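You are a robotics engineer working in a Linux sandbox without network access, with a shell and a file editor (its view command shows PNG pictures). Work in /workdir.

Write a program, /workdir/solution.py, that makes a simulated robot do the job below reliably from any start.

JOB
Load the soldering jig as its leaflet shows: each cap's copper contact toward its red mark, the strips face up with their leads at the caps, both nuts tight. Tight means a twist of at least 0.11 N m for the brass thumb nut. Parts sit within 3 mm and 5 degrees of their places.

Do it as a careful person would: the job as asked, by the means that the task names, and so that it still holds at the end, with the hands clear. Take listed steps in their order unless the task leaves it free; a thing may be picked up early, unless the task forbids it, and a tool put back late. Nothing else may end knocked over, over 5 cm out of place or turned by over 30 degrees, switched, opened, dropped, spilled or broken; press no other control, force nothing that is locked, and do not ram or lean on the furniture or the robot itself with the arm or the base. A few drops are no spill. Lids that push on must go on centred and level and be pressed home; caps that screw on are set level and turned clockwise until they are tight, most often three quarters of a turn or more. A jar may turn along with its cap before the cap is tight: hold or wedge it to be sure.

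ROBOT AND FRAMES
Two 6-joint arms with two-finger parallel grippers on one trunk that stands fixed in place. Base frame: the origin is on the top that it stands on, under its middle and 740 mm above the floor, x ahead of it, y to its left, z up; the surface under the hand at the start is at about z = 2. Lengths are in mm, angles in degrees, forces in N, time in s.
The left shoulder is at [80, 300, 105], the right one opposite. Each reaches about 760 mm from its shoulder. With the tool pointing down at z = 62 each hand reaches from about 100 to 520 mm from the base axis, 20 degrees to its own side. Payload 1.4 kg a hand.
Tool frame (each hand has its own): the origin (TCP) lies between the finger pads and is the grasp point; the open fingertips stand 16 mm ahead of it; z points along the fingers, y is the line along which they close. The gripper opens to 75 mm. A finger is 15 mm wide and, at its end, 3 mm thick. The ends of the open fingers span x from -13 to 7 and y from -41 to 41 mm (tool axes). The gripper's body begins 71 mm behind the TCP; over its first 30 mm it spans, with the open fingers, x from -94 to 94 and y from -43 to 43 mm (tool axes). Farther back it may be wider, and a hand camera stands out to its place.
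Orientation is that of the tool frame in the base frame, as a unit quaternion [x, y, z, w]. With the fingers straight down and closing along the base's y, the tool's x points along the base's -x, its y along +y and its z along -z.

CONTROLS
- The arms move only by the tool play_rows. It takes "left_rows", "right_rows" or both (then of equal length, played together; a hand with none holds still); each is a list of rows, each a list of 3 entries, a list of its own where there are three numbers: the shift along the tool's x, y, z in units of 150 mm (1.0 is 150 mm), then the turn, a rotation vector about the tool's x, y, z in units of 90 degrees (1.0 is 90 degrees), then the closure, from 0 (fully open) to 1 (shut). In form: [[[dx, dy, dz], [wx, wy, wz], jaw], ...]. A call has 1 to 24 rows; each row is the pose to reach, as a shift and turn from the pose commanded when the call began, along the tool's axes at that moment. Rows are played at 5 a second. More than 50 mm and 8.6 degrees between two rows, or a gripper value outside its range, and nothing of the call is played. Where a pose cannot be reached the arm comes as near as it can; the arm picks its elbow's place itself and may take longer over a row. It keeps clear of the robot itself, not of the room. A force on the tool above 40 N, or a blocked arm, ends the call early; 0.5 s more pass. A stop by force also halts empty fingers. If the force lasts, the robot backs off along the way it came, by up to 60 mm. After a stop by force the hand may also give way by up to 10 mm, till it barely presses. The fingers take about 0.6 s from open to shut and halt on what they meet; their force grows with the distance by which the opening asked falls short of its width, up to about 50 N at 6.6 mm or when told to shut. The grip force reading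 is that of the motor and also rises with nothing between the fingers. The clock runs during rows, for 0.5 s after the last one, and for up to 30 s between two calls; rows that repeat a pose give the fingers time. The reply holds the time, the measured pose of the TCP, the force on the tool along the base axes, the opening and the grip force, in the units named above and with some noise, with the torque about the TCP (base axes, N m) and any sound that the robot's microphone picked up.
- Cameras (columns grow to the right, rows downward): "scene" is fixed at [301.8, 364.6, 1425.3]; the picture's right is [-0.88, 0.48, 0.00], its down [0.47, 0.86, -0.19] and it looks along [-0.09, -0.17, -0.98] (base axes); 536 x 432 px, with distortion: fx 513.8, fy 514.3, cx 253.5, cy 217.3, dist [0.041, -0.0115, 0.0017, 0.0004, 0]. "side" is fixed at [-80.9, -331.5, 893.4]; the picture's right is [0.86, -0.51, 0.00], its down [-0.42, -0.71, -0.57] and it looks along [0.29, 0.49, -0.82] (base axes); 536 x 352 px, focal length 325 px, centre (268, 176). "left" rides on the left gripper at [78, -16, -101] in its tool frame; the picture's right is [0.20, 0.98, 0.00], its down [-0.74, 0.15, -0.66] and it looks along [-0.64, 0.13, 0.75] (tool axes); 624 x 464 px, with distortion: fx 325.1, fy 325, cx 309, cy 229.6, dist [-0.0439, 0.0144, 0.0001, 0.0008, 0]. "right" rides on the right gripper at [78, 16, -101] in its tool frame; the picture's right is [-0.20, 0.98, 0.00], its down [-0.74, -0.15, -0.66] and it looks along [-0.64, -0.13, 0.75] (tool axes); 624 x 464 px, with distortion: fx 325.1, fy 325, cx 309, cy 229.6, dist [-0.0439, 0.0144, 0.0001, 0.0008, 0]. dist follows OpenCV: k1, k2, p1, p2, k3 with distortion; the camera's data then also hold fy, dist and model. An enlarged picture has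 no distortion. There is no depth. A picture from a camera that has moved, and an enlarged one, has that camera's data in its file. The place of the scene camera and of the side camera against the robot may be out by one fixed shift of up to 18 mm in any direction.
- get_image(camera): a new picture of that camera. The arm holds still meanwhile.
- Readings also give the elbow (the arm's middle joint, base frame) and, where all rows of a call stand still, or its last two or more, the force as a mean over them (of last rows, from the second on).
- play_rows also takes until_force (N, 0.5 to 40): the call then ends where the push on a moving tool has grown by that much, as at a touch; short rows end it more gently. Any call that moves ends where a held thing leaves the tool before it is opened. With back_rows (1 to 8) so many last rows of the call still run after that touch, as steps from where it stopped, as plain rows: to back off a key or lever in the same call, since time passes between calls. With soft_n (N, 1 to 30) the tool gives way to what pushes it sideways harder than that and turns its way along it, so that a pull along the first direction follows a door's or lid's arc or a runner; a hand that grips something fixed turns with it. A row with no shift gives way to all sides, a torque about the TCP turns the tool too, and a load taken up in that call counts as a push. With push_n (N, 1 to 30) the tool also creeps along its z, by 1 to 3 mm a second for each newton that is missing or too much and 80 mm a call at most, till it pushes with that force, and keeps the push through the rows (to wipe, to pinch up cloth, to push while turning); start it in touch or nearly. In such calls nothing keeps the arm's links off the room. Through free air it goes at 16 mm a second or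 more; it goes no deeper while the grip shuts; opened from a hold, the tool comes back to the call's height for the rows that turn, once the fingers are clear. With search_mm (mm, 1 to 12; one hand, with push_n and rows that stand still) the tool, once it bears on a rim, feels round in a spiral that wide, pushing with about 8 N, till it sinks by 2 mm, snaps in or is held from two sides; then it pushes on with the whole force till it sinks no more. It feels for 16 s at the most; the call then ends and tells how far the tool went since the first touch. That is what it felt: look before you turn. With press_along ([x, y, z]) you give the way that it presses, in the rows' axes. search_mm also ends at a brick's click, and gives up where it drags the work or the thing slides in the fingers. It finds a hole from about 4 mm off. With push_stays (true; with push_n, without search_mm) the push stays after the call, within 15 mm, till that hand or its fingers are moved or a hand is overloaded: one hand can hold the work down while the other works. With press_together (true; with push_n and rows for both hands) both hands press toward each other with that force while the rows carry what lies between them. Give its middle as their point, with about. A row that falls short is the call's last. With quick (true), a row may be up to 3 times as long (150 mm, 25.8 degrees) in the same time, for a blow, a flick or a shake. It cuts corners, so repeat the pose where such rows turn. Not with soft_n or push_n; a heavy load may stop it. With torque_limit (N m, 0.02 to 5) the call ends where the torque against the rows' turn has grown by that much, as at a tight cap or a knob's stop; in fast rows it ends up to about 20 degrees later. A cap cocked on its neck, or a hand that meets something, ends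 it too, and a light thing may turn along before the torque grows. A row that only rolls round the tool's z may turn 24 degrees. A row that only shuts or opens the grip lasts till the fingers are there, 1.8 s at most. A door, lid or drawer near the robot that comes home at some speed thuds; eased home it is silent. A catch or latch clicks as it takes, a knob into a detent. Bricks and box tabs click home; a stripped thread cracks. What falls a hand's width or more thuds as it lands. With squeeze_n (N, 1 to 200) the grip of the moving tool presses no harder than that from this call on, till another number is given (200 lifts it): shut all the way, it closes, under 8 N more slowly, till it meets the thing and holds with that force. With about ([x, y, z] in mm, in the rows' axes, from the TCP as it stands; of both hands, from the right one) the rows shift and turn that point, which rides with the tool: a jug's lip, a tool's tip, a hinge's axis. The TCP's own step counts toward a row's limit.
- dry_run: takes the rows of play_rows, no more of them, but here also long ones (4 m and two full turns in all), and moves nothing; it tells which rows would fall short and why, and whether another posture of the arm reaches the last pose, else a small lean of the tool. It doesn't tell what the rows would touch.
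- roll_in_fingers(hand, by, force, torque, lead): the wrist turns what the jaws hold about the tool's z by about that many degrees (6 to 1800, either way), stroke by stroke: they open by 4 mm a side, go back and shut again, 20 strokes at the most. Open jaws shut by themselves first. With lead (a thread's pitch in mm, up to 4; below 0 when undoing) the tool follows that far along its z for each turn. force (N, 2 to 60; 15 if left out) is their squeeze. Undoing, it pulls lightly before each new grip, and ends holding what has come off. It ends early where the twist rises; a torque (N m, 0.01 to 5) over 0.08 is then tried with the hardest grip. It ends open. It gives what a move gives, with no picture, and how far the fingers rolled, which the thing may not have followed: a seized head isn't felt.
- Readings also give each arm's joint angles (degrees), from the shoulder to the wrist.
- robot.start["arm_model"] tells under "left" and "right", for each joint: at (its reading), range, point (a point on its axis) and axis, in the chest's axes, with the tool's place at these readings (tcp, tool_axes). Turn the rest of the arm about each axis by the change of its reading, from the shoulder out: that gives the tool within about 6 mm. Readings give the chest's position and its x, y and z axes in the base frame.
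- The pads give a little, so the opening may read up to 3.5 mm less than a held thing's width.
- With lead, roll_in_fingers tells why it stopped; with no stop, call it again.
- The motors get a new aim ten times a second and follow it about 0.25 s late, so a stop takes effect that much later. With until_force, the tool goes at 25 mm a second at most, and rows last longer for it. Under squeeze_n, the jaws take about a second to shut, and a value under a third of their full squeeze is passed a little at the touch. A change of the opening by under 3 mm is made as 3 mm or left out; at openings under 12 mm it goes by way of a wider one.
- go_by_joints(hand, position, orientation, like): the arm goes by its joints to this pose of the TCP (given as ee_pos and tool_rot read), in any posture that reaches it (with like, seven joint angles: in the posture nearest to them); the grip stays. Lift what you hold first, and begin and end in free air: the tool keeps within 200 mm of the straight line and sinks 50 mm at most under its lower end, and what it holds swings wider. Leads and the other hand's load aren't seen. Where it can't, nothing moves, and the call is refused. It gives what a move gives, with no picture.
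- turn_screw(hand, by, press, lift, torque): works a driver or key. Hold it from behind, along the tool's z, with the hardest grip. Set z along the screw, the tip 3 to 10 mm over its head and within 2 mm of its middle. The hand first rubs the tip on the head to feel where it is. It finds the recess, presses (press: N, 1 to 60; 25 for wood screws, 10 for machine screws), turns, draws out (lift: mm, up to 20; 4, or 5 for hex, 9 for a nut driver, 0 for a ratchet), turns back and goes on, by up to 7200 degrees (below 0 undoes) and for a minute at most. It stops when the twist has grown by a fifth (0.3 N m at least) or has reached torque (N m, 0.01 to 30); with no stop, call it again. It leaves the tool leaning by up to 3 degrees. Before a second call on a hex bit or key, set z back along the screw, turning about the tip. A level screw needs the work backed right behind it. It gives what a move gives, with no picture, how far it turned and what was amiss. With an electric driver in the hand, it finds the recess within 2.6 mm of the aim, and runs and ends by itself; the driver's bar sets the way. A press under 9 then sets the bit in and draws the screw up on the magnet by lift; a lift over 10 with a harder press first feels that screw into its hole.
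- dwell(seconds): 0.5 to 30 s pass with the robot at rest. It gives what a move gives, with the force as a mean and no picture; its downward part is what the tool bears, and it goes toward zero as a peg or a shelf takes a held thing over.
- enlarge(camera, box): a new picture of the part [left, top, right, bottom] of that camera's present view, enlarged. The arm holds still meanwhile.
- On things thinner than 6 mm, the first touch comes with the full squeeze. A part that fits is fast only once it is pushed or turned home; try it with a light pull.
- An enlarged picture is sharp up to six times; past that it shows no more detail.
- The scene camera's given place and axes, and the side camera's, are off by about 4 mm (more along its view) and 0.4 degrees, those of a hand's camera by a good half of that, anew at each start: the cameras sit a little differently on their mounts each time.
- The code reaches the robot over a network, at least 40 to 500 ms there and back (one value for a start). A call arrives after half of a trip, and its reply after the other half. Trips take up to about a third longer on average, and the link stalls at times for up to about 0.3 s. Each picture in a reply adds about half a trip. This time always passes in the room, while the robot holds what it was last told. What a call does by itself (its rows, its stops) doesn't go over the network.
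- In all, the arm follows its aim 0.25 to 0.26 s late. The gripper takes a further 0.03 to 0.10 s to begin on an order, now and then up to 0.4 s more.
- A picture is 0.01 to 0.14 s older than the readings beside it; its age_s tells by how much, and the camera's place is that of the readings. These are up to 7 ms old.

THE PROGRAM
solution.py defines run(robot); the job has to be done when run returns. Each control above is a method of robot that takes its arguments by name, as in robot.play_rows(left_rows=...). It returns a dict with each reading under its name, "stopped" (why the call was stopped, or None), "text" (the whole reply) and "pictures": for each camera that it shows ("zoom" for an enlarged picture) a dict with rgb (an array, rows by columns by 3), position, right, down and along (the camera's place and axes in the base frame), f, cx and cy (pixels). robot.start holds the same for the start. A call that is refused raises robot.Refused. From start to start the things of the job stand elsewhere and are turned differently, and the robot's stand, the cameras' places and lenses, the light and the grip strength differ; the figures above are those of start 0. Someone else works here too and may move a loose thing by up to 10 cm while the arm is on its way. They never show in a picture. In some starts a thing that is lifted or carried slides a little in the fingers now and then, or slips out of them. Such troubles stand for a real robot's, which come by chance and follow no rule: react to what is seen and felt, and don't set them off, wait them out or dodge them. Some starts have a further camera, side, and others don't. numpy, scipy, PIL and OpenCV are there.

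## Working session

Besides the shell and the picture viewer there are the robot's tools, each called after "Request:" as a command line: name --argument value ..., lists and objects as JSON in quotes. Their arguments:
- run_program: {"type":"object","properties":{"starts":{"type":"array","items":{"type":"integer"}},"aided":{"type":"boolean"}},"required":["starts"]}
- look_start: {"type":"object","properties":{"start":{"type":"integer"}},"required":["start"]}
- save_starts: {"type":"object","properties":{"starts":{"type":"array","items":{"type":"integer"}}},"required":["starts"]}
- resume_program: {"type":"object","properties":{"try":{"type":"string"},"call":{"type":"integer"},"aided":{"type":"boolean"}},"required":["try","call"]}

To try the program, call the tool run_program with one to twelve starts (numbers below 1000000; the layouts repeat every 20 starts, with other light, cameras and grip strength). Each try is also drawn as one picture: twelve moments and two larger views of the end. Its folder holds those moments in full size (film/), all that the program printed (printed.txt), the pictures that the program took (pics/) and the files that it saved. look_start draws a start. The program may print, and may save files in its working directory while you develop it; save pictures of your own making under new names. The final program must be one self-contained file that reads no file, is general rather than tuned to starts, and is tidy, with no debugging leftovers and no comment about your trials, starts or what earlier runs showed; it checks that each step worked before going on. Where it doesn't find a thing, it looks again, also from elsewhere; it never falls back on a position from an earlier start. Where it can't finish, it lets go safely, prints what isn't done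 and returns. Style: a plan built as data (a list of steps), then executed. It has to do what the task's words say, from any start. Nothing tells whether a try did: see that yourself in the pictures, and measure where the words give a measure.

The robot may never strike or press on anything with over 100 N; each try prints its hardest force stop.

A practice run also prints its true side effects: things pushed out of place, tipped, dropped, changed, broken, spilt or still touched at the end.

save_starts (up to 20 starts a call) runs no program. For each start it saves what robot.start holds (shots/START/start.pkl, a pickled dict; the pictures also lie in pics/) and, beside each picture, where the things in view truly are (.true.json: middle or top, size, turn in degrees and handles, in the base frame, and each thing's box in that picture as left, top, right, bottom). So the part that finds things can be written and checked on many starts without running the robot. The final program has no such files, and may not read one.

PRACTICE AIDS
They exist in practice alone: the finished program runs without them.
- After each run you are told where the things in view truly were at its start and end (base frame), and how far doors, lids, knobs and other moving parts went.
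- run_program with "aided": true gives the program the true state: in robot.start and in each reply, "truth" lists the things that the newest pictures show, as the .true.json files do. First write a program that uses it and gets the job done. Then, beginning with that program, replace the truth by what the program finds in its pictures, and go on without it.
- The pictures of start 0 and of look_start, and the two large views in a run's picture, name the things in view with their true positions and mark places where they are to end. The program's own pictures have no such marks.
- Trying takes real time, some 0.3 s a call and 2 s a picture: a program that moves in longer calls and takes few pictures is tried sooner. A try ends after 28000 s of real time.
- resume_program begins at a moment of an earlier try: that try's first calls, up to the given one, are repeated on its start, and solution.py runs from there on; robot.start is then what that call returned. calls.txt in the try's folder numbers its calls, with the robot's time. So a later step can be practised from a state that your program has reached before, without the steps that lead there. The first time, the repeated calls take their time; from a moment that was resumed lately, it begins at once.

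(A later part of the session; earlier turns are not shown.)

Request:
run_program --starts '[132,133,134,135,136,137,138,139,140,141,142,143]' --aided false

```text
start 132: the program ran to its end; ended at 1940 s after 1052 calls; force stops 0; side effects: none; picture: runs/059_start132/film.png
truly, at the start (base frame, mm): blue switch cap middle [235.0, 391.0, 8.0], turned -125.0 degrees; short led strip middle [309.0, -164.0, 27.0], turned 180.0 degrees; blue switch cap middle [239.0, 508.0, 8.0], turned 102.0 degrees; short led strip middle [309.0, -195.0, 27.0], turned 180.0 degrees; blue switch cap middle [309.0, 429.0, 8.0], turned 175.0 degrees; short led strip middle [309.0, -226.0, 27.0], turned 180.0 degrees; blue switch cap middle [499.0, 416.0, 8.0], turned -66.0 degrees; short led strip middle [309.0, -257.0, 27.0], turned 180.0 degrees; blue switch cap middle [418.0, 413.0, 8.0], turned -127.0 degrees; short led strip middle [309.0, -288.0, 27.0], turned 180.0 degrees; keeper plate middle [357.0, 295.0, 13.0], turned 1.0 degrees; pressure bar middle [360.0, -99.0, 9.0], turned 173.0 degrees; brass thumb nut middle [473.0, -185.0, 9.0], turned 175.0 degrees; brass thumb nut middle [562.0, -183.0, 9.0], turned -6.0 degrees; scrap tray middle [315.0, -470.0, 16.0], turned -87.0 degrees; jig leaflet middle [638.0, 112.0, 135.0], turned -90.0 degrees
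truly, at the end (base frame, mm): blue switch cap middle [255.0, 38.0, 20.0], turned 180.0 degrees; short led strip middle [347.0, 194.0, 28.0], turned 180.0 degrees; blue switch cap middle [255.0, 194.0, 20.0], turned 180.0 degrees; short led strip middle [346.0, 90.0, 28.0], turned -180.0 degrees; blue switch cap middle [255.0, 90.0, 20.0], turned -180.0 degrees; short led strip middle [346.0, 142.0, 28.0], turned -180.0 degrees; blue switch cap middle [255.0, 142.0, 20.0], turned -180.0 degrees; short led strip middle [347.0, -14.0, 28.0], turned -180.0 degrees; blue switch cap middle [255.0, -14.0, 20.0], turned 180.0 degrees; short led strip middle [346.0, 38.0, 28.0], turned -180.0 degrees; keeper plate middle [248.0, 90.0, 28.0], turned -90.0 degrees; pressure bar middle [310.0, 90.0, 34.0], turned -90.0 degrees; brass thumb nut middle [309.0, 225.0, 47.0], turned -106.0 degrees; brass thumb nut middle [309.0, -45.0, 47.0], turned 125.0 degrees
Done: find the parts and calibrate
Done: set the caps in their pockets
Done: lay the keeper plate on its pins
Done: lay the strips in their slots
Done: see that the caps still face their marks
Done: lay the pressure bar on its studs
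Trying again: the left arm stopped: stopped in row 5 (left hand): the held thing left the tool; the commanded pose is now the measured one
Done: put the nuts on the studs
Done: run the left nut down close to the bar
Done: run the right nut down onto the bar
Done: run the left nut down and tighten it
Done: tighten the right nut
Done: try the left nut again
Done: draw the hands back and check the loaded jig

start 133: the program ran to its end; ended at 1826 s after 918 calls; force stops 0; side effects: none; picture: runs/059_start133/film.png
truly, at the start (base frame, mm): blue switch cap middle [145.0, 449.0, 8.0], turned -107.0 degrees; short led strip middle [259.0, -114.0, 27.0], turned 180.0 degrees; blue switch cap middle [161.0, 570.0, 8.0], turned -152.0 degrees; short led strip middle [259.0, -145.0, 27.0], turned 180.0 degrees; blue switch cap middle [279.0, 461.0, 8.0], turned -128.0 degrees; short led strip middle [259.0, -176.0, 27.0], turned 180.0 degrees; blue switch cap middle [467.0, 425.0, 8.0], turned 68.0 degrees; short led strip middle [259.0, -207.0, 27.0], turned 180.0 degrees; blue switch cap middle [392.0, 436.0, 8.0], turned 138.0 degrees; short led strip middle [259.0, -238.0, 27.0], turned 180.0 degrees; keeper plate middle [317.0, 341.0, 13.0], turned -3.0 degrees; pressure bar middle [430.0, 101.0, 9.0], turned 96.0 degrees; brass thumb nut middle [346.0, -35.0, 9.0], turned 72.0 degrees; brass thumb nut middle [409.0, -105.0, 9.0], turned 36.0 degrees; scrap tray middle [265.0, -420.0, 16.0], turned -87.0 degrees; jig leaflet middle [584.0, 129.0, 135.0], turned -91.0 degrees
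truly, at the end (base frame, mm): blue switch cap middle [205.0, 88.0, 20.0], turned 180.0 degrees; short led strip middle [296.0, 244.0, 28.0], turned 180.0 degrees; blue switch cap middle [205.0, 192.0, 20.0], turned 179.0 degrees; short led strip middle [296.0, 192.0, 28.0], turned 180.0 degrees; blue switch cap middle [205.0, 36.0, 20.0], turned 179.0 degrees; short led strip middle [297.0, 140.0, 28.0], turned -180.0 degrees; blue switch cap middle [205.0, 244.0, 20.0], turned 180.0 degrees; short led strip middle [297.0, 36.0, 28.0], turned -180.0 degrees; blue switch cap middle [205.0, 140.0, 20.0], turned -180.0 degrees; short led strip middle [297.0, 88.0, 28.0], turned 180.0 degrees; keeper plate middle [199.0, 140.0, 28.0], turned -90.0 degrees; pressure bar middle [260.0, 140.0, 34.0], turned 90.0 degrees; brass thumb nut middle [259.0, 275.0, 47.0], turned -96.0 degrees; brass thumb nut middle [259.0, 5.0, 47.0], turned -38.0 degrees
Done: find the parts and calibrate
Done: set the caps in their pockets
Done: lay the keeper plate on its pins
Done: lay the strips in their slots
Done: see that the caps still face their marks
Done: lay the pressure bar on its studs
Done: put the nuts on the studs
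Done: run the left nut down close to the bar
Done: run the right nut down onto the bar
Done: run the left nut down and tighten it
Done: tighten the right nut
Done: try the left nut again
Done: draw the hands back and check the loaded jig

start 134: the program ran to its end; ended at 1925 s after 1008 calls; force stops 0; side effects: none; picture: runs/059_start134/film.png
truly, at the start (base frame, mm): blue switch cap middle [398.0, 327.0, 8.0], turned 65.0 degrees; short led strip middle [309.0, -214.0, 27.0], turned 180.0 degrees; blue switch cap middle [226.0, 352.0, 8.0], turned 16.0 degrees; short led strip middle [309.0, -245.0, 27.0], turned 180.0 degrees; blue switch cap middle [299.0, 351.0, 8.0], turned 147.0 degrees; short led strip middle [309.0, -276.0, 27.0], turned 180.0 degrees; blue switch cap middle [303.0, 442.0, 8.0], turned 13.0 degrees; short led strip middle [309.0, -307.0, 27.0], turned 180.0 degrees; blue switch cap middle [557.0, 353.0, 8.0], turned 54.0 degrees; short led strip middle [309.0, -338.0, 27.0], turned 180.0 degrees; keeper plate middle [361.0, 240.0, 13.0], turned 4.0 degrees; pressure bar middle [313.0, -390.0, 9.0], turned 17.0 degrees; brass thumb nut middle [464.0, -207.0, 9.0], turned -74.0 degrees; brass thumb nut middle [577.0, -212.0, 9.0], turned 138.0 degrees; scrap tray middle [315.0, -520.0, 16.0], turned -87.0 degrees; jig leaflet middle [630.0, 56.0, 135.0], turned -89.0 degrees
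truly, at the end (base frame, mm): blue switch cap middle [255.0, 92.0, 20.0], turned 180.0 degrees; short led strip middle [347.0, 144.0, 28.0], turned -180.0 degrees; blue switch cap middle [255.0, -12.0, 20.0], turned 179.0 degrees; short led strip middle [347.0, -12.0, 28.0], turned -180.0 degrees; blue switch cap middle [255.0, 40.0, 20.0], turned 180.0 degrees; short led strip middle [346.0, 92.0, 28.0], turned -180.0 degrees; blue switch cap middle [255.0, -64.0, 20.0], turned 180.0 degrees; short led strip middle [347.0, 40.0, 28.0], turned -180.0 degrees; blue switch cap middle [255.0, 144.0, 20.0], turned -179.0 degrees; short led strip middle [347.0, -64.0, 28.0], turned 180.0 degrees; keeper plate middle [248.0, 40.0, 28.0], turned -90.0 degrees; pressure bar middle [310.0, 40.0, 34.0], turned 90.0 degrees; brass thumb nut middle [309.0, 175.0, 47.0], turned -157.0 degrees; brass thumb nut middle [309.0, -95.0, 47.0], turned -111.0 degrees
Done: find the parts and calibrate
Done: set the caps in their pockets
Done: lay the keeper plate on its pins
Done: lay the strips in their slots
Done: see that the caps still face their marks
Done: lay the pressure bar on its studs
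Done: put the nuts on the studs
Done: run the left nut down close to the bar
Done: run the right nut down onto the bar
Done: run the left nut down and tighten it
Done: tighten the right nut
Done: try the left nut again
Done: draw the hands back and check the loaded jig

start 135: the program ran to its end; ended at 2021 s after 935 calls; force stops 0; side effects: none; picture: runs/059_start135/film.png
truly, at the start (base frame, mm): blue switch cap middle [245.0, 446.0, 8.0], turned -152.0 degrees; short led strip middle [309.0, -114.0, 27.0], turned 180.0 degrees; blue switch cap middle [229.0, 531.0, 8.0], turned -80.0 degrees; short led strip middle [309.0, -145.0, 27.0], turned 180.0 degrees; blue switch cap middle [330.0, 468.0, 8.0], turned -174.0 degrees; short led strip middle [309.0, -176.0, 27.0], turned 180.0 degrees; blue switch cap middle [474.0, 478.0, 8.0], turned -9.0 degrees; short led strip middle [309.0, -207.0, 27.0], turned 180.0 degrees; blue switch cap middle [397.0, 427.0, 8.0], turned -147.0 degrees; short led strip middle [309.0, -238.0, 27.0], turned 180.0 degrees; keeper plate middle [365.0, 355.0, 13.0], turned 0.0 degrees; pressure bar middle [366.0, -44.0, 9.0], turned 1.0 degrees; brass thumb nut middle [572.0, -117.0, 9.0], turned 11.0 degrees; brass thumb nut middle [453.0, -210.0, 9.0], turned 157.0 degrees; scrap tray middle [315.0, -420.0, 16.0], turned -87.0 degrees; jig leaflet middle [631.0, 151.0, 135.0], turned -91.0 degrees
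truly, at the end (base frame, mm): blue switch cap middle [255.0, 88.0, 20.0], turned 180.0 degrees; short led strip middle [346.0, 244.0, 28.0], turned -180.0 degrees; blue switch cap middle [255.0, 140.0, 20.0], turned 180.0 degrees; short led strip middle [346.0, 192.0, 28.0], turned 180.0 degrees; blue switch cap middle [255.0, 192.0, 20.0], turned -180.0 degrees; short led strip middle [346.0, 140.0, 28.0], turned 180.0 degrees; blue switch cap middle [255.0, 244.0, 20.0], turned 180.0 degrees; short led strip middle [346.0, 88.0, 28.0], turned -180.0 degrees; blue switch cap middle [255.0, 36.0, 20.0], turned 180.0 degrees; short led strip middle [347.0, 36.0, 28.0], turned -180.0 degrees; keeper plate middle [249.0, 140.0, 28.0], turned -90.0 degrees; pressure bar middle [310.0, 139.0, 34.0], turned -90.0 degrees; brass thumb nut middle [309.0, 5.0, 47.0], turned -18.0 degrees; brass thumb nut middle [309.0, 275.0, 47.0], turned -91.0 degrees
Done: find the parts and calibrate
Done: set the caps in their pockets
Done: lay the keeper plate on its pins
Done: lay the strips in their slots
Done: see that the caps still face their marks
Done: lay the pressure bar on its studs
Done: put the nuts on the studs
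Done: run the left nut down close to the bar
Done: run the right nut down onto the bar
Done: run the left nut down and tighten it
Done: tighten the right nut
Done: try the left nut again
Done: draw the hands back and check the loaded jig

start 136: the program ran to its end; ended at 2327 s after 1035 calls; force stops 0; side effects: none; picture: runs/059_start136/film.png
truly, at the start (base frame, mm): blue switch cap middle [249.0, 392.0, 8.0], turned -147.0 degrees; short led strip middle [309.0, -164.0, 27.0], turned 180.0 degrees; blue switch cap middle [230.0, 513.0, 8.0], turned 7.0 degrees; short led strip middle [309.0, -195.0, 27.0], turned 180.0 degrees; blue switch cap middle [323.0, 400.0, 8.0], turned 168.0 degrees; short led strip middle [309.0, -226.0, 27.0], turned 180.0 degrees; blue switch cap middle [422.0, 477.0, 8.0], turned -145.0 degrees; short led strip middle [309.0, -257.0, 27.0], turned 180.0 degrees; blue switch cap middle [466.0, 388.0, 8.0], turned 128.0 degrees; short led strip middle [309.0, -288.0, 27.0], turned 180.0 degrees; keeper plate middle [365.0, 305.0, 13.0], turned 0.0 degrees; pressure bar middle [363.0, -117.0, 9.0], turned -5.0 degrees; brass thumb nut middle [502.0, -200.0, 9.0], turned -45.0 degrees; brass thumb nut middle [569.0, -212.0, 9.0], turned 41.0 degrees; scrap tray middle [315.0, -470.0, 16.0], turned -87.0 degrees; jig leaflet middle [631.0, 84.0, 135.0], turned -92.0 degrees
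truly, at the end (base frame, mm): blue switch cap middle [255.0, 38.0, 20.0], turned -180.0 degrees; short led strip middle [346.0, 142.0, 28.0], turned -180.0 degrees; blue switch cap middle [255.0, -14.0, 20.0], turned 180.0 degrees; short led strip middle [346.0, 38.0, 28.0], turned -180.0 degrees; blue switch cap middle [255.0, 90.0, 20.0], turned 179.0 degrees; short led strip middle [347.0, 194.0, 28.0], turned -180.0 degrees; blue switch cap middle [255.0, 194.0, 20.0], turned -180.0 degrees; short led strip middle [346.0, 90.0, 28.0], turned -180.0 degrees; blue switch cap middle [255.0, 142.0, 20.0], turned 180.0 degrees; short led strip middle [347.0, -14.0, 28.0], turned -180.0 degrees; keeper plate middle [248.0, 89.0, 28.0], turned -90.0 degrees; pressure bar middle [310.0, 90.0, 34.0], turned 90.0 degrees; brass thumb nut middle [309.0, 225.0, 47.0], turned -152.0 degrees; brass thumb nut middle [309.0, -45.0, 47.0], turned -24.0 degrees
Done: find the parts and calibrate
Trying again: the cap is not where it was
Done: set the caps in their pockets
Done: lay the keeper plate on its pins
Done: lay the strips in their slots
Done: see that the caps still face their marks
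Done: lay the pressure bar on its studs
Done: put the nuts on the studs
Done: run the left nut down close to the bar
Done: run the right nut down onto the bar
Done: run the left nut down and tighten it
Done: tighten the right nut
Done: try the left nut again
Done: draw the hands back and check the loaded jig

start 137: the program ran to its end; ended at 2117 s after 1008 calls; force stops 0; side effects: none; picture: runs/059_start137/film.png
truly, at the start (base frame, mm): blue switch cap middle [251.0, 391.0, 8.0], turned -156.0 degrees; short led strip middle [309.0, -164.0, 27.0], turned 180.0 degrees; blue switch cap middle [244.0, 461.0, 8.0], turned 140.0 degrees; short led strip middle [309.0, -195.0, 27.0], turned 180.0 degrees; blue switch cap middle [321.0, 412.0, 8.0], turned 174.0 degrees; short led strip middle [309.0, -226.0, 27.0], turned 180.0 degrees; blue switch cap middle [480.0, 436.0, 8.0], turned 75.0 degrees; short led strip middle [309.0, -257.0, 27.0], turned 180.0 degrees; blue switch cap middle [401.0, 382.0, 8.0], turned 123.0 degrees; short led strip middle [309.0, -288.0, 27.0], turned 180.0 degrees; keeper plate middle [286.0, 283.0, 13.0], turned 3.0 degrees; pressure bar middle [502.0, -45.0, 9.0], turned -89.0 degrees; brass thumb nut middle [378.0, -124.0, 9.0], turned 99.0 degrees; brass thumb nut middle [481.0, -234.0, 9.0], turned -79.0 degrees; scrap tray middle [315.0, -470.0, 16.0], turned -87.0 degrees; jig leaflet middle [626.0, 98.0, 135.0], turned -89.0 degrees
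truly, at the end (base frame, mm): blue switch cap middle [255.0, -14.0, 20.0], turned 178.0 degrees; short led strip middle [346.0, 142.0, 28.0], turned -180.0 degrees; blue switch cap middle [255.0, 90.0, 20.0], turned 179.0 degrees; short led strip middle [347.0, 38.0, 28.0], turned -180.0 degrees; blue switch cap middle [255.0, 38.0, 20.0], turned 179.0 degrees; short led strip middle [347.0, 194.0, 28.0], turned 180.0 degrees; blue switch cap middle [255.0, 194.0, 20.0], turned 178.0 degrees; short led strip middle [346.0, -14.0, 28.0], turned -180.0 degrees; blue switch cap middle [255.0, 142.0, 20.0], turned 179.0 degrees; short led strip middle [346.0, 90.0, 28.0], turned -180.0 degrees; keeper plate middle [248.0, 91.0, 28.0], turned -90.0 degrees; pressure bar middle [310.0, 90.0, 34.0], turned 90.0 degrees; brass thumb nut middle [309.0, 225.0, 47.0], turned 169.0 degrees; brass thumb nut middle [309.0, -45.0, 47.0], turned -27.0 degrees
Done: find the parts and calibrate
Done: set the caps in their pockets
Done: lay the keeper plate on its pins
Done: lay the strips in their slots
Done: see that the caps still face their marks
Done: lay the pressure bar on its studs
Done: put the nuts on the studs
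Done: run the left nut down close to the bar
Done: run the right nut down onto the bar
Done: run the left nut down and tighten it
Done: tighten the right nut
Done: try the left nut again
Done: draw the hands back and check the loaded jig

start 138: the program ran to its end; ended at 1899 s after 1003 calls; force stops 0; side effects: none; picture: runs/059_start138/film.png
truly, at the start (base frame, mm): blue switch cap middle [248.0, 293.0, 8.0], turned -148.0 degrees; short led strip middle [309.0, -264.0, 27.0], turned 180.0 degrees; blue switch cap middle [273.0, 361.0, 8.0], turned -2.0 degrees; short led strip middle [309.0, -295.0, 27.0], turned 180.0 degrees; blue switch cap middle [341.0, 332.0, 8.0], turned 79.0 degrees; short led strip middle [309.0, -326.0, 27.0], turned 180.0 degrees; blue switch cap middle [434.0, 413.0, 8.0], turned -25.0 degrees; short led strip middle [309.0, -357.0, 27.0], turned 180.0 degrees; blue switch cap middle [516.0, 290.0, 8.0], turned 150.0 degrees; short led strip middle [309.0, -388.0, 27.0], turned 180.0 degrees; keeper plate middle [365.0, 205.0, 13.0], turned 0.0 degrees; pressure bar middle [364.0, -204.0, 9.0], turned -3.0 degrees; brass thumb nut middle [482.0, -251.0, 9.0], turned -85.0 degrees; brass thumb nut middle [484.0, -382.0, 9.0], turned 70.0 degrees; scrap tray middle [315.0, -570.0, 16.0], turned -87.0 degrees; carton of jig spares middle [580.0, 580.0, 50.0], turned -87.0 degrees
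truly, at the end (base frame, mm): blue switch cap middle [255.0, -62.0, 20.0], turned 180.0 degrees; short led strip middle [347.0, 94.0, 28.0], turned 180.0 degrees; blue switch cap middle [255.0, -114.0, 20.0], turned 180.0 degrees; short led strip middle [347.0, -10.0, 28.0], turned -180.0 degrees; blue switch cap middle [255.0, -10.0, 20.0], turned 180.0 degrees; short led strip middle [347.0, 42.0, 28.0], turned -180.0 degrees; blue switch cap middle [255.0, 42.0, 20.0], turned 179.0 degrees; short led strip middle [347.0, -62.0, 28.0], turned -180.0 degrees; blue switch cap middle [255.0, 94.0, 20.0], turned 180.0 degrees; short led strip middle [347.0, -114.0, 28.0], turned 180.0 degrees; keeper plate middle [249.0, -10.0, 28.0], turned -90.0 degrees; pressure bar middle [310.0, -11.0, 34.0], turned 90.0 degrees; brass thumb nut middle [309.0, 125.0, 47.0], turned -169.0 degrees; brass thumb nut middle [309.0, -145.0, 47.0], turned -152.0 degrees
Done: find the parts and calibrate
Done: set the caps in their pockets
Done: lay the keeper plate on its pins
Done: lay the strips in their slots
Done: see that the caps still face their marks
Done: lay the pressure bar on its studs
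Trying again: the nut is not where it was
Done: put the nuts on the studs
Done: run the left nut down close to the bar
Done: run the right nut down onto the bar
Done: run the left nut down and tighten it
Done: tighten the right nut
Done: try the left nut again
Done: draw the hands back and check the loaded jig

start 139: the program ran to its end; ended at 1955 s after 1006 calls; force stops 0; side effects: none; picture: runs/059_start139/film.png
truly, at the start (base frame, mm): blue switch cap middle [240.0, 340.0, 8.0], turned -150.0 degrees; short led strip middle [310.0, -214.0, 27.0], turned 180.0 degrees; blue switch cap middle [214.0, 466.0, 8.0], turned 147.0 degrees; short led strip middle [310.0, -245.0, 27.0], turned 180.0 degrees; blue switch cap middle [320.0, 365.0, 8.0], turned -170.0 degrees; short led strip middle [310.0, -276.0, 27.0], turned 180.0 degrees; blue switch cap middle [400.0, 358.0, 8.0], turned -78.0 degrees; short led strip middle [310.0, -307.0, 27.0], turned 180.0 degrees; blue switch cap middle [495.0, 346.0, 8.0], turned -9.0 degrees; short led strip middle [310.0, -338.0, 27.0], turned 180.0 degrees; keeper plate middle [311.0, 248.0, 13.0], turned 180.0 degrees; pressure bar middle [365.0, -158.0, 9.0], turned 0.0 degrees; brass thumb nut middle [438.0, -250.0, 9.0], turned 121.0 degrees; brass thumb nut middle [505.0, -252.0, 9.0], turned -139.0 degrees; scrap tray middle [315.0, -520.0, 16.0], turned -87.0 degrees; jig leaflet middle [634.0, 40.0, 135.0], turned -90.0 degrees
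truly, at the end (base frame, mm): blue switch cap middle [255.0, -12.0, 20.0], turned 180.0 degrees; short led strip middle [346.0, 92.0, 28.0], turned -180.0 degrees; blue switch cap middle [255.0, 144.0, 20.0], turned -178.0 degrees; short led strip middle [347.0, -64.0, 28.0], turned 180.0 degrees; blue switch cap middle [255.0, -64.0, 20.0], turned 180.0 degrees; short led strip middle [347.0, 144.0, 28.0], turned -180.0 degrees; blue switch cap middle [255.0, 92.0, 20.0], turned -180.0 degrees; short led strip middle [347.0, -12.0, 28.0], turned -180.0 degrees; blue switch cap middle [255.0, 40.0, 20.0], turned 180.0 degrees; short led strip middle [346.0, 40.0, 28.0], turned -180.0 degrees; keeper plate middle [248.0, 41.0, 28.0], turned -90.0 degrees; pressure bar middle [310.0, 40.0, 34.0], turned 90.0 degrees; brass thumb nut middle [309.0, -95.0, 47.0], turned -96.0 degrees; brass thumb nut middle [309.0, 175.0, 47.0], turned -106.0 degrees
Done: find the parts and calibrate
Done: set the caps in their pockets
Done: lay the keeper plate on its pins
Done: lay the strips in their slots
Done: see that the caps still face their marks
Done: lay the pressure bar on its studs
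Done: put the nuts on the studs
Done: run the left nut down close to the bar
Done: run the right nut down onto the bar
Done: run the left nut down and tighten it
Done: tighten the right nut
Done: try the left nut again
Done: draw the hands back and check the loaded jig

start 140: the program ran to its end; ended at 1966 s after 918 calls; force stops 0; side effects: none; picture: runs/059_start140/film.png
truly, at the start (base frame, mm): blue switch cap middle [200.0, 445.0, 8.0], turned -156.0 degrees; short led strip middle [259.0, -114.0, 27.0], turned 180.0 degrees; blue switch cap middle [201.0, 519.0, 8.0], turned 29.0 degrees; short led strip middle [259.0, -145.0, 27.0], turned 180.0 degrees; blue switch cap middle [279.0, 451.0, 8.0], turned 150.0 degrees; short led strip middle [259.0, -176.0, 27.0], turned 180.0 degrees; blue switch cap middle [296.0, 547.0, 8.0], turned 127.0 degrees; short led strip middle [259.0, -207.0, 27.0], turned 180.0 degrees; blue switch cap middle [503.0, 451.0, 8.0], turned 47.0 degrees; short led strip middle [259.0, -238.0, 27.0], turned 180.0 degrees; keeper plate middle [350.0, 346.0, 13.0], turned -3.0 degrees; pressure bar middle [158.0, -35.0, 9.0], turned -88.0 degrees; brass thumb nut middle [367.0, -42.0, 9.0], turned -167.0 degrees; brass thumb nut middle [430.0, -183.0, 9.0], turned 161.0 degrees; scrap tray middle [265.0, -420.0, 16.0], turned -87.0 degrees; jig leaflet middle [546.0, 74.0, 135.0], turned -86.0 degrees
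truly, at the end (base frame, mm): blue switch cap middle [205.0, 88.0, 20.0], turned 180.0 degrees; short led strip middle [297.0, 244.0, 28.0], turned 180.0 degrees; blue switch cap middle [205.0, 36.0, 20.0], turned 180.0 degrees; short led strip middle [296.0, 192.0, 28.0], turned 180.0 degrees; blue switch cap middle [205.0, 140.0, 20.0], turned -180.0 degrees; short led strip middle [296.0, 140.0, 28.0], turned -180.0 degrees; blue switch cap middle [205.0, 192.0, 20.0], turned -180.0 degrees; short led strip middle [296.0, 88.0, 28.0], turned -180.0 degrees; blue switch cap middle [205.0, 244.0, 20.0], turned 180.0 degrees; short led strip middle [297.0, 36.0, 28.0], turned -180.0 degrees; keeper plate middle [198.0, 140.0, 28.0], turned -90.0 degrees; pressure bar middle [260.0, 140.0, 34.0], turned -90.0 degrees; brass thumb nut middle [259.0, 275.0, 47.0], turned 0.0 degrees; brass thumb nut middle [259.0, 5.0, 47.0], turned -62.0 degrees
Done: find the parts and calibrate
Done: set the caps in their pockets
Done: lay the keeper plate on its pins
Done: lay the strips in their slots
Done: see that the caps still face their marks
Done: lay the pressure bar on its studs
Done: put the nuts on the studs
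Done: run the left nut down close to the bar
Done: run the right nut down onto the bar
Done: run the left nut down and tighten it
Done: tighten the right nut
Done: try the left nut again
Done: draw the hands back and check the loaded jig

start 141: the program ran to its end; ended at 2122 s after 1020 calls; force stops 0; side effects: none; picture: runs/059_start141/film.png
truly, at the start (base frame, mm): blue switch cap middle [248.0, 337.0, 8.0], turned -152.0 degrees; short led strip middle [309.0, -264.0, 27.0], turned 180.0 degrees; blue switch cap middle [262.0, 408.0, 8.0], turned 165.0 degrees; short led strip middle [309.0, -295.0, 27.0], turned 180.0 degrees; blue switch cap middle [325.0, 324.0, 8.0], turned 164.0 degrees; short led strip middle [309.0, -326.0, 27.0], turned 180.0 degrees; blue switch cap middle [394.0, 413.0, 8.0], turned 33.0 degrees; short led strip middle [309.0, -357.0, 27.0], turned 180.0 degrees; blue switch cap middle [429.0, 287.0, 8.0], turned -92.0 degrees; short led strip middle [309.0, -388.0, 27.0], turned 180.0 degrees; keeper plate middle [365.0, 205.0, 13.0], turned 0.0 degrees; pressure bar middle [374.0, -186.0, 9.0], turned 0.0 degrees; brass thumb nut middle [451.0, -259.0, 9.0], turned -111.0 degrees; brass thumb nut middle [535.0, -280.0, 9.0], turned -147.0 degrees; scrap tray middle [315.0, -570.0, 16.0], turned -87.0 degrees; carton of jig spares middle [580.0, 580.0, 50.0], turned -87.0 degrees
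truly, at the end (base frame, mm): blue switch cap middle [255.0, -62.0, 20.0], turned -180.0 degrees; short led strip middle [347.0, 42.0, 28.0], turned -180.0 degrees; blue switch cap middle [255.0, 94.0, 20.0], turned 179.0 degrees; short led strip middle [347.0, -114.0, 28.0], turned -180.0 degrees; blue switch cap middle [255.0, -114.0, 20.0], turned -180.0 degrees; short led strip middle [346.0, 94.0, 28.0], turned 180.0 degrees; blue switch cap middle [255.0, -10.0, 20.0], turned 180.0 degrees; short led strip middle [347.0, -62.0, 28.0], turned -180.0 degrees; blue switch cap middle [255.0, 42.0, 20.0], turned 180.0 degrees; short led strip middle [346.0, -10.0, 28.0], turned -180.0 degrees; keeper plate middle [248.0, -10.0, 28.0], turned -90.0 degrees; pressure bar middle [310.0, -10.0, 34.0], turned 90.0 degrees; brass thumb nut middle [309.0, 125.0, 47.0], turned 153.0 degrees; brass thumb nut middle [309.0, -145.0, 47.0], turned -3.0 degrees
Done: find the parts and calibrate
Trying again: the cap is not where it was
Done: set the caps in their pockets
Done: lay the keeper plate on its pins
Done: lay the strips in their slots
Done: see that the caps still face their marks
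Done: lay the pressure bar on its studs
Trying again: a pose is out of the right arm's reach
Done: put the nuts on the studs
Done: run the left nut down close to the bar
Done: run the right nut down onto the bar
Done: run the left nut down and tighten it
Done: tighten the right nut
Done: try the left nut again
Done: draw the hands back and check the loaded jig

start 142: the program ran to its end; ended at 2259 s after 966 calls; force stops 0; side effects: none; picture: runs/059_start142/film.png
truly, at the start (base frame, mm): blue switch cap middle [198.0, 478.0, 8.0], turned -90.0 degrees; short led strip middle [309.0, -64.0, 27.0], turned 180.0 degrees; blue switch cap middle [193.0, 611.0, 8.0], turned -39.0 degrees; short led strip middle [309.0, -95.0, 27.0], turned 180.0 degrees; blue switch cap middle [393.0, 508.0, 8.0], turned -172.0 degrees; short led strip middle [309.0, -126.0, 27.0], turned 180.0 degrees; blue switch cap middle [271.0, 588.0, 8.0], turned 13.0 degrees; short led strip middle [309.0, -157.0, 27.0], turned 180.0 degrees; blue switch cap middle [561.0, 498.0, 8.0], turned -151.0 degrees; short led strip middle [309.0, -188.0, 27.0], turned 180.0 degrees; keeper plate middle [384.0, 418.0, 13.0], turned 0.0 degrees; pressure bar middle [291.0, -233.0, 9.0], turned -1.0 degrees; brass thumb nut middle [470.0, -136.0, 9.0], turned 91.0 degrees; brass thumb nut middle [553.0, -162.0, 9.0], turned -32.0 degrees; scrap tray middle [315.0, -370.0, 16.0], turned -87.0 degrees; reflector middle [325.0, -530.0, 144.0], turned -90.0 degrees
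truly, at the end (base frame, mm): blue switch cap middle [255.0, 242.0, 20.0], turned 180.0 degrees; short led strip middle [347.0, 294.0, 28.0], turned -180.0 degrees; blue switch cap middle [255.0, 190.0, 20.0], turned -180.0 degrees; short led strip middle [346.0, 242.0, 28.0], turned -180.0 degrees; blue switch cap middle [255.0, 86.0, 20.0], turned -180.0 degrees; short led strip middle [346.0, 190.0, 28.0], turned -180.0 degrees; blue switch cap middle [255.0, 138.0, 20.0], turned -180.0 degrees; short led strip middle [346.0, 138.0, 28.0], turned 180.0 degrees; blue switch cap middle [255.0, 294.0, 20.0], turned 180.0 degrees; short led strip middle [347.0, 86.0, 28.0], turned -180.0 degrees; keeper plate middle [248.0, 191.0, 28.0], turned -90.0 degrees; pressure bar middle [310.0, 190.0, 34.0], turned 90.0 degrees; brass thumb nut middle [309.0, 325.0, 47.0], turned 159.0 degrees; brass thumb nut middle [309.0, 55.0, 47.0], turned -15.0 degrees
Done: find the parts and calibrate
Done: set the caps in their pockets
Done: lay the keeper plate on its pins
Done: lay the strips in their slots
Done: see that the caps still face their marks
Done: lay the pressure bar on its studs
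Done: put the nuts on the studs
Done: run the left nut down close to the bar
Done: run the right nut down onto the bar
Done: run the left nut down and tighten it
Done: tighten the right nut
Done: try the left nut again
Done: draw the hands back and check the loaded jig

start 143: the program ran to its end; ended at 2214 s after 1092 calls; force stops 0; side effects: none; picture: runs/059_start143/film.png
truly, at the start (base frame, mm): blue switch cap middle [240.0, 440.0, 8.0], turned -150.0 degrees; short led strip middle [309.0, -114.0, 27.0], turned 180.0 degrees; blue switch cap middle [278.0, 514.0, 8.0], turned 16.0 degrees; short led strip middle [309.0, -145.0, 27.0], turned 180.0 degrees; blue switch cap middle [322.0, 444.0, 8.0], turned 162.0 degrees; short led strip middle [309.0, -176.0, 27.0], turned 180.0 degrees; blue switch cap middle [503.0, 479.0, 8.0], turned -12.0 degrees; short led strip middle [309.0, -207.0, 27.0], turned 180.0 degrees; blue switch cap middle [422.0, 484.0, 8.0], turned 124.0 degrees; short led strip middle [309.0, -238.0, 27.0], turned 180.0 degrees; keeper plate middle [367.0, 345.0, 13.0], turned -7.0 degrees; pressure bar middle [363.0, -52.0, 9.0], turned 0.0 degrees; brass thumb nut middle [434.0, -156.0, 9.0], turned 177.0 degrees; brass thumb nut middle [545.0, -273.0, 9.0], turned -76.0 degrees; scrap tray middle [315.0, -420.0, 16.0], turned -87.0 degrees; reflector middle [325.0, -580.0, 144.0], turned -90.0 degrees
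truly, at the end (base frame, mm): blue switch cap middle [255.0, 88.0, 20.0], turned 180.0 degrees; short led strip middle [347.0, 244.0, 28.0], turned -180.0 degrees; blue switch cap middle [255.0, 36.0, 20.0], turned -180.0 degrees; short led strip middle [346.0, 192.0, 28.0], turned -180.0 degrees; blue switch cap middle [255.0, 140.0, 20.0], turned 180.0 degrees; short led strip middle [346.0, 140.0, 28.0], turned -180.0 degrees; blue switch cap middle [255.0, 244.0, 20.0], turned -180.0 degrees; short led strip middle [347.0, 36.0, 28.0], turned 180.0 degrees; blue switch cap middle [255.0, 192.0, 20.0], turned 180.0 degrees; short led strip middle [346.0, 88.0, 28.0], turned -180.0 degrees; keeper plate middle [249.0, 140.0, 28.0], turned -90.0 degrees; pressure bar middle [310.0, 139.0, 34.0], turned -90.0 degrees; brass thumb nut middle [309.0, 275.0, 47.0], turned -18.0 degrees; brass thumb nut middle [309.0, 5.0, 47.0], turned -61.0 degrees
Done: find the parts and calibrate
Trying again: the cap is not where it was
Done: set the caps in their pockets
Done: lay the keeper plate on its pins
Done: lay the strips in their slots
Done: see that the caps still face their marks
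Done: lay the pressure bar on its studs
Done: put the nuts on the studs
Done: run the left nut down close to the bar
Done: run the right nut down onto the bar
Done: run the left nut down and tighten it
Done: tighten the right nut
Done: try the left nut again
Done: draw the hands back and check the loaded jig
```

```bash
cd /workdir && md5sum solution.py && grep -cE "DBG|note\(|checkpoint|dev_|truth|open\(|pickle" solution.py; for s in 132 141; do echo == $s; ls runs/059_start$s | head; head -3 runs/059_start$s/calls.txt | cut -c1-250; grep -niE "thud|left the tool|crack|refus" runs/059_start$s/calls.txt | cut -c1-250 | head; done; echo; for d in runs/059_start*; do echo $d $(grep -ciE "thud" $d/calls.txt) $(grep -ciE "left the tool" $d/calls.txt) $(grep -ciE "torque" $d/calls.txt); done
```

```text
37e783231bc7a3410ff417fb39d9df11  solution.py
0
== 132
calls.txt
film
film.png
pics
printed.txt
solution.py
1 0.8 s go_by_joints
2 5.6 s play_rows
3 5.6 s get_image
== 141
calls.txt
film
film.png
pics
printed.txt
solution.py
1 0.9 s go_by_joints
2 5.9 s play_rows
3 6.2 s get_image

runs/059_start132 0 0 0
runs/059_start133 0 0 0
runs/059_start134 0 0 0
runs/059_start135 0 0 0
runs/059_start136 0 0 0
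runs/059_start137 0 0 0
runs/059_start138 0 0 0
runs/059_start139 0 0 0
runs/059_start140 0 0 0
runs/059_start141 0 0 0
runs/059_start142 0 0 0
runs/059_start143 0 0 0
```

View /workdir/runs/059_start141/film.png

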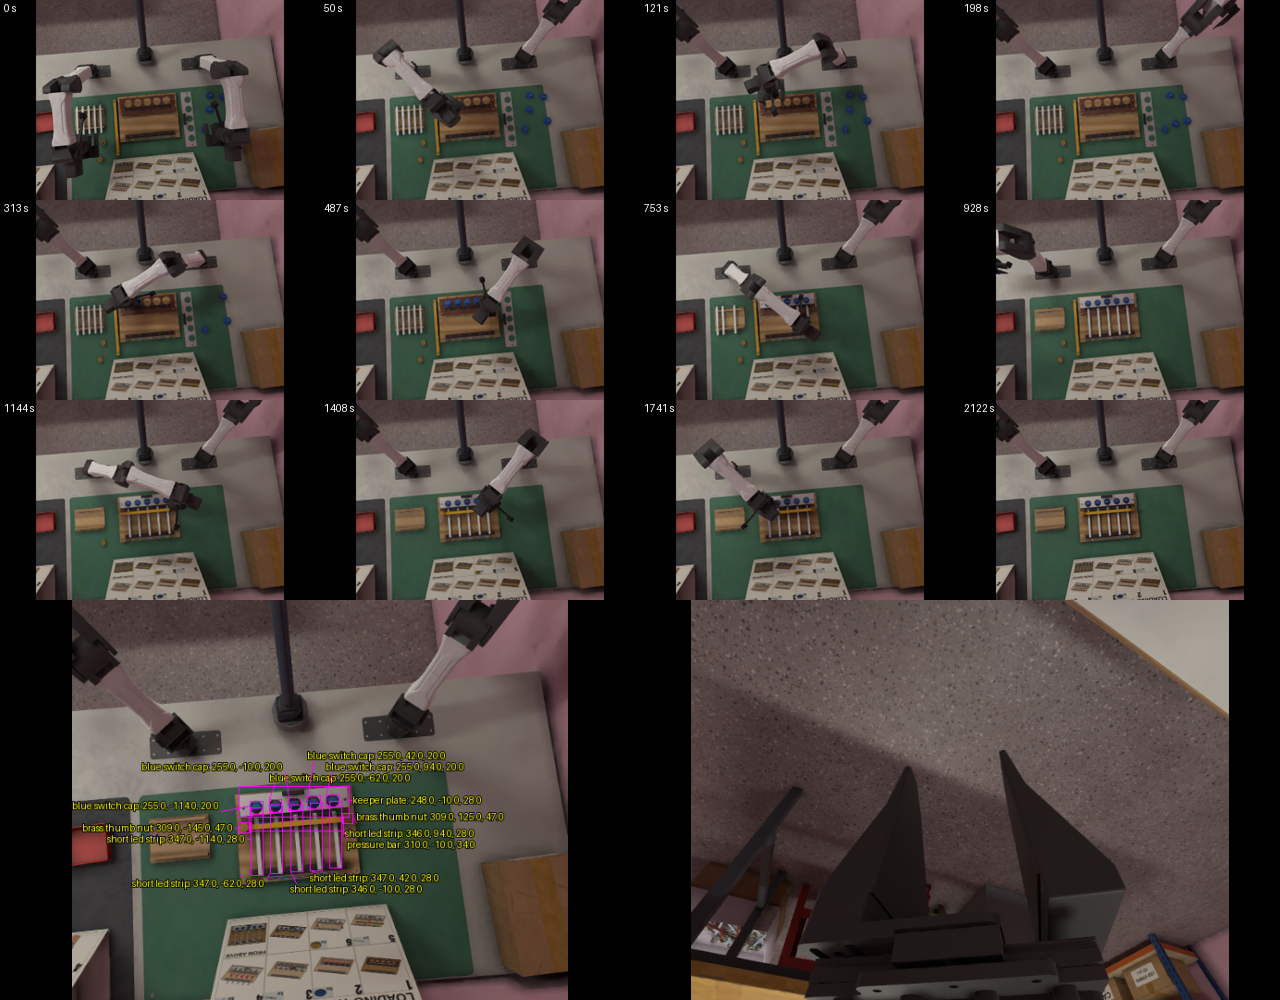

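View /workdir/runs/059_start132/film.png

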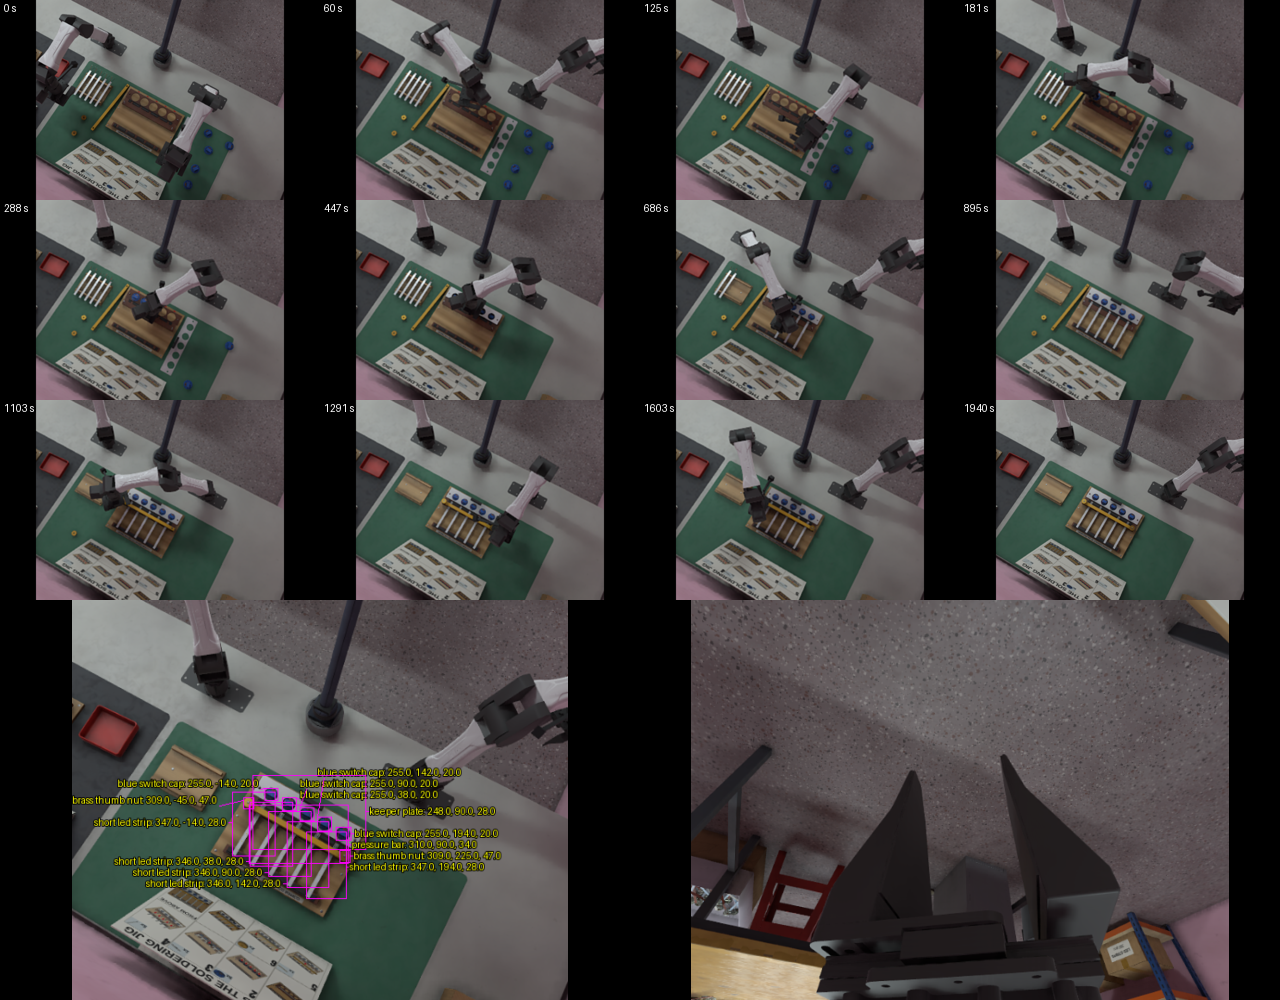

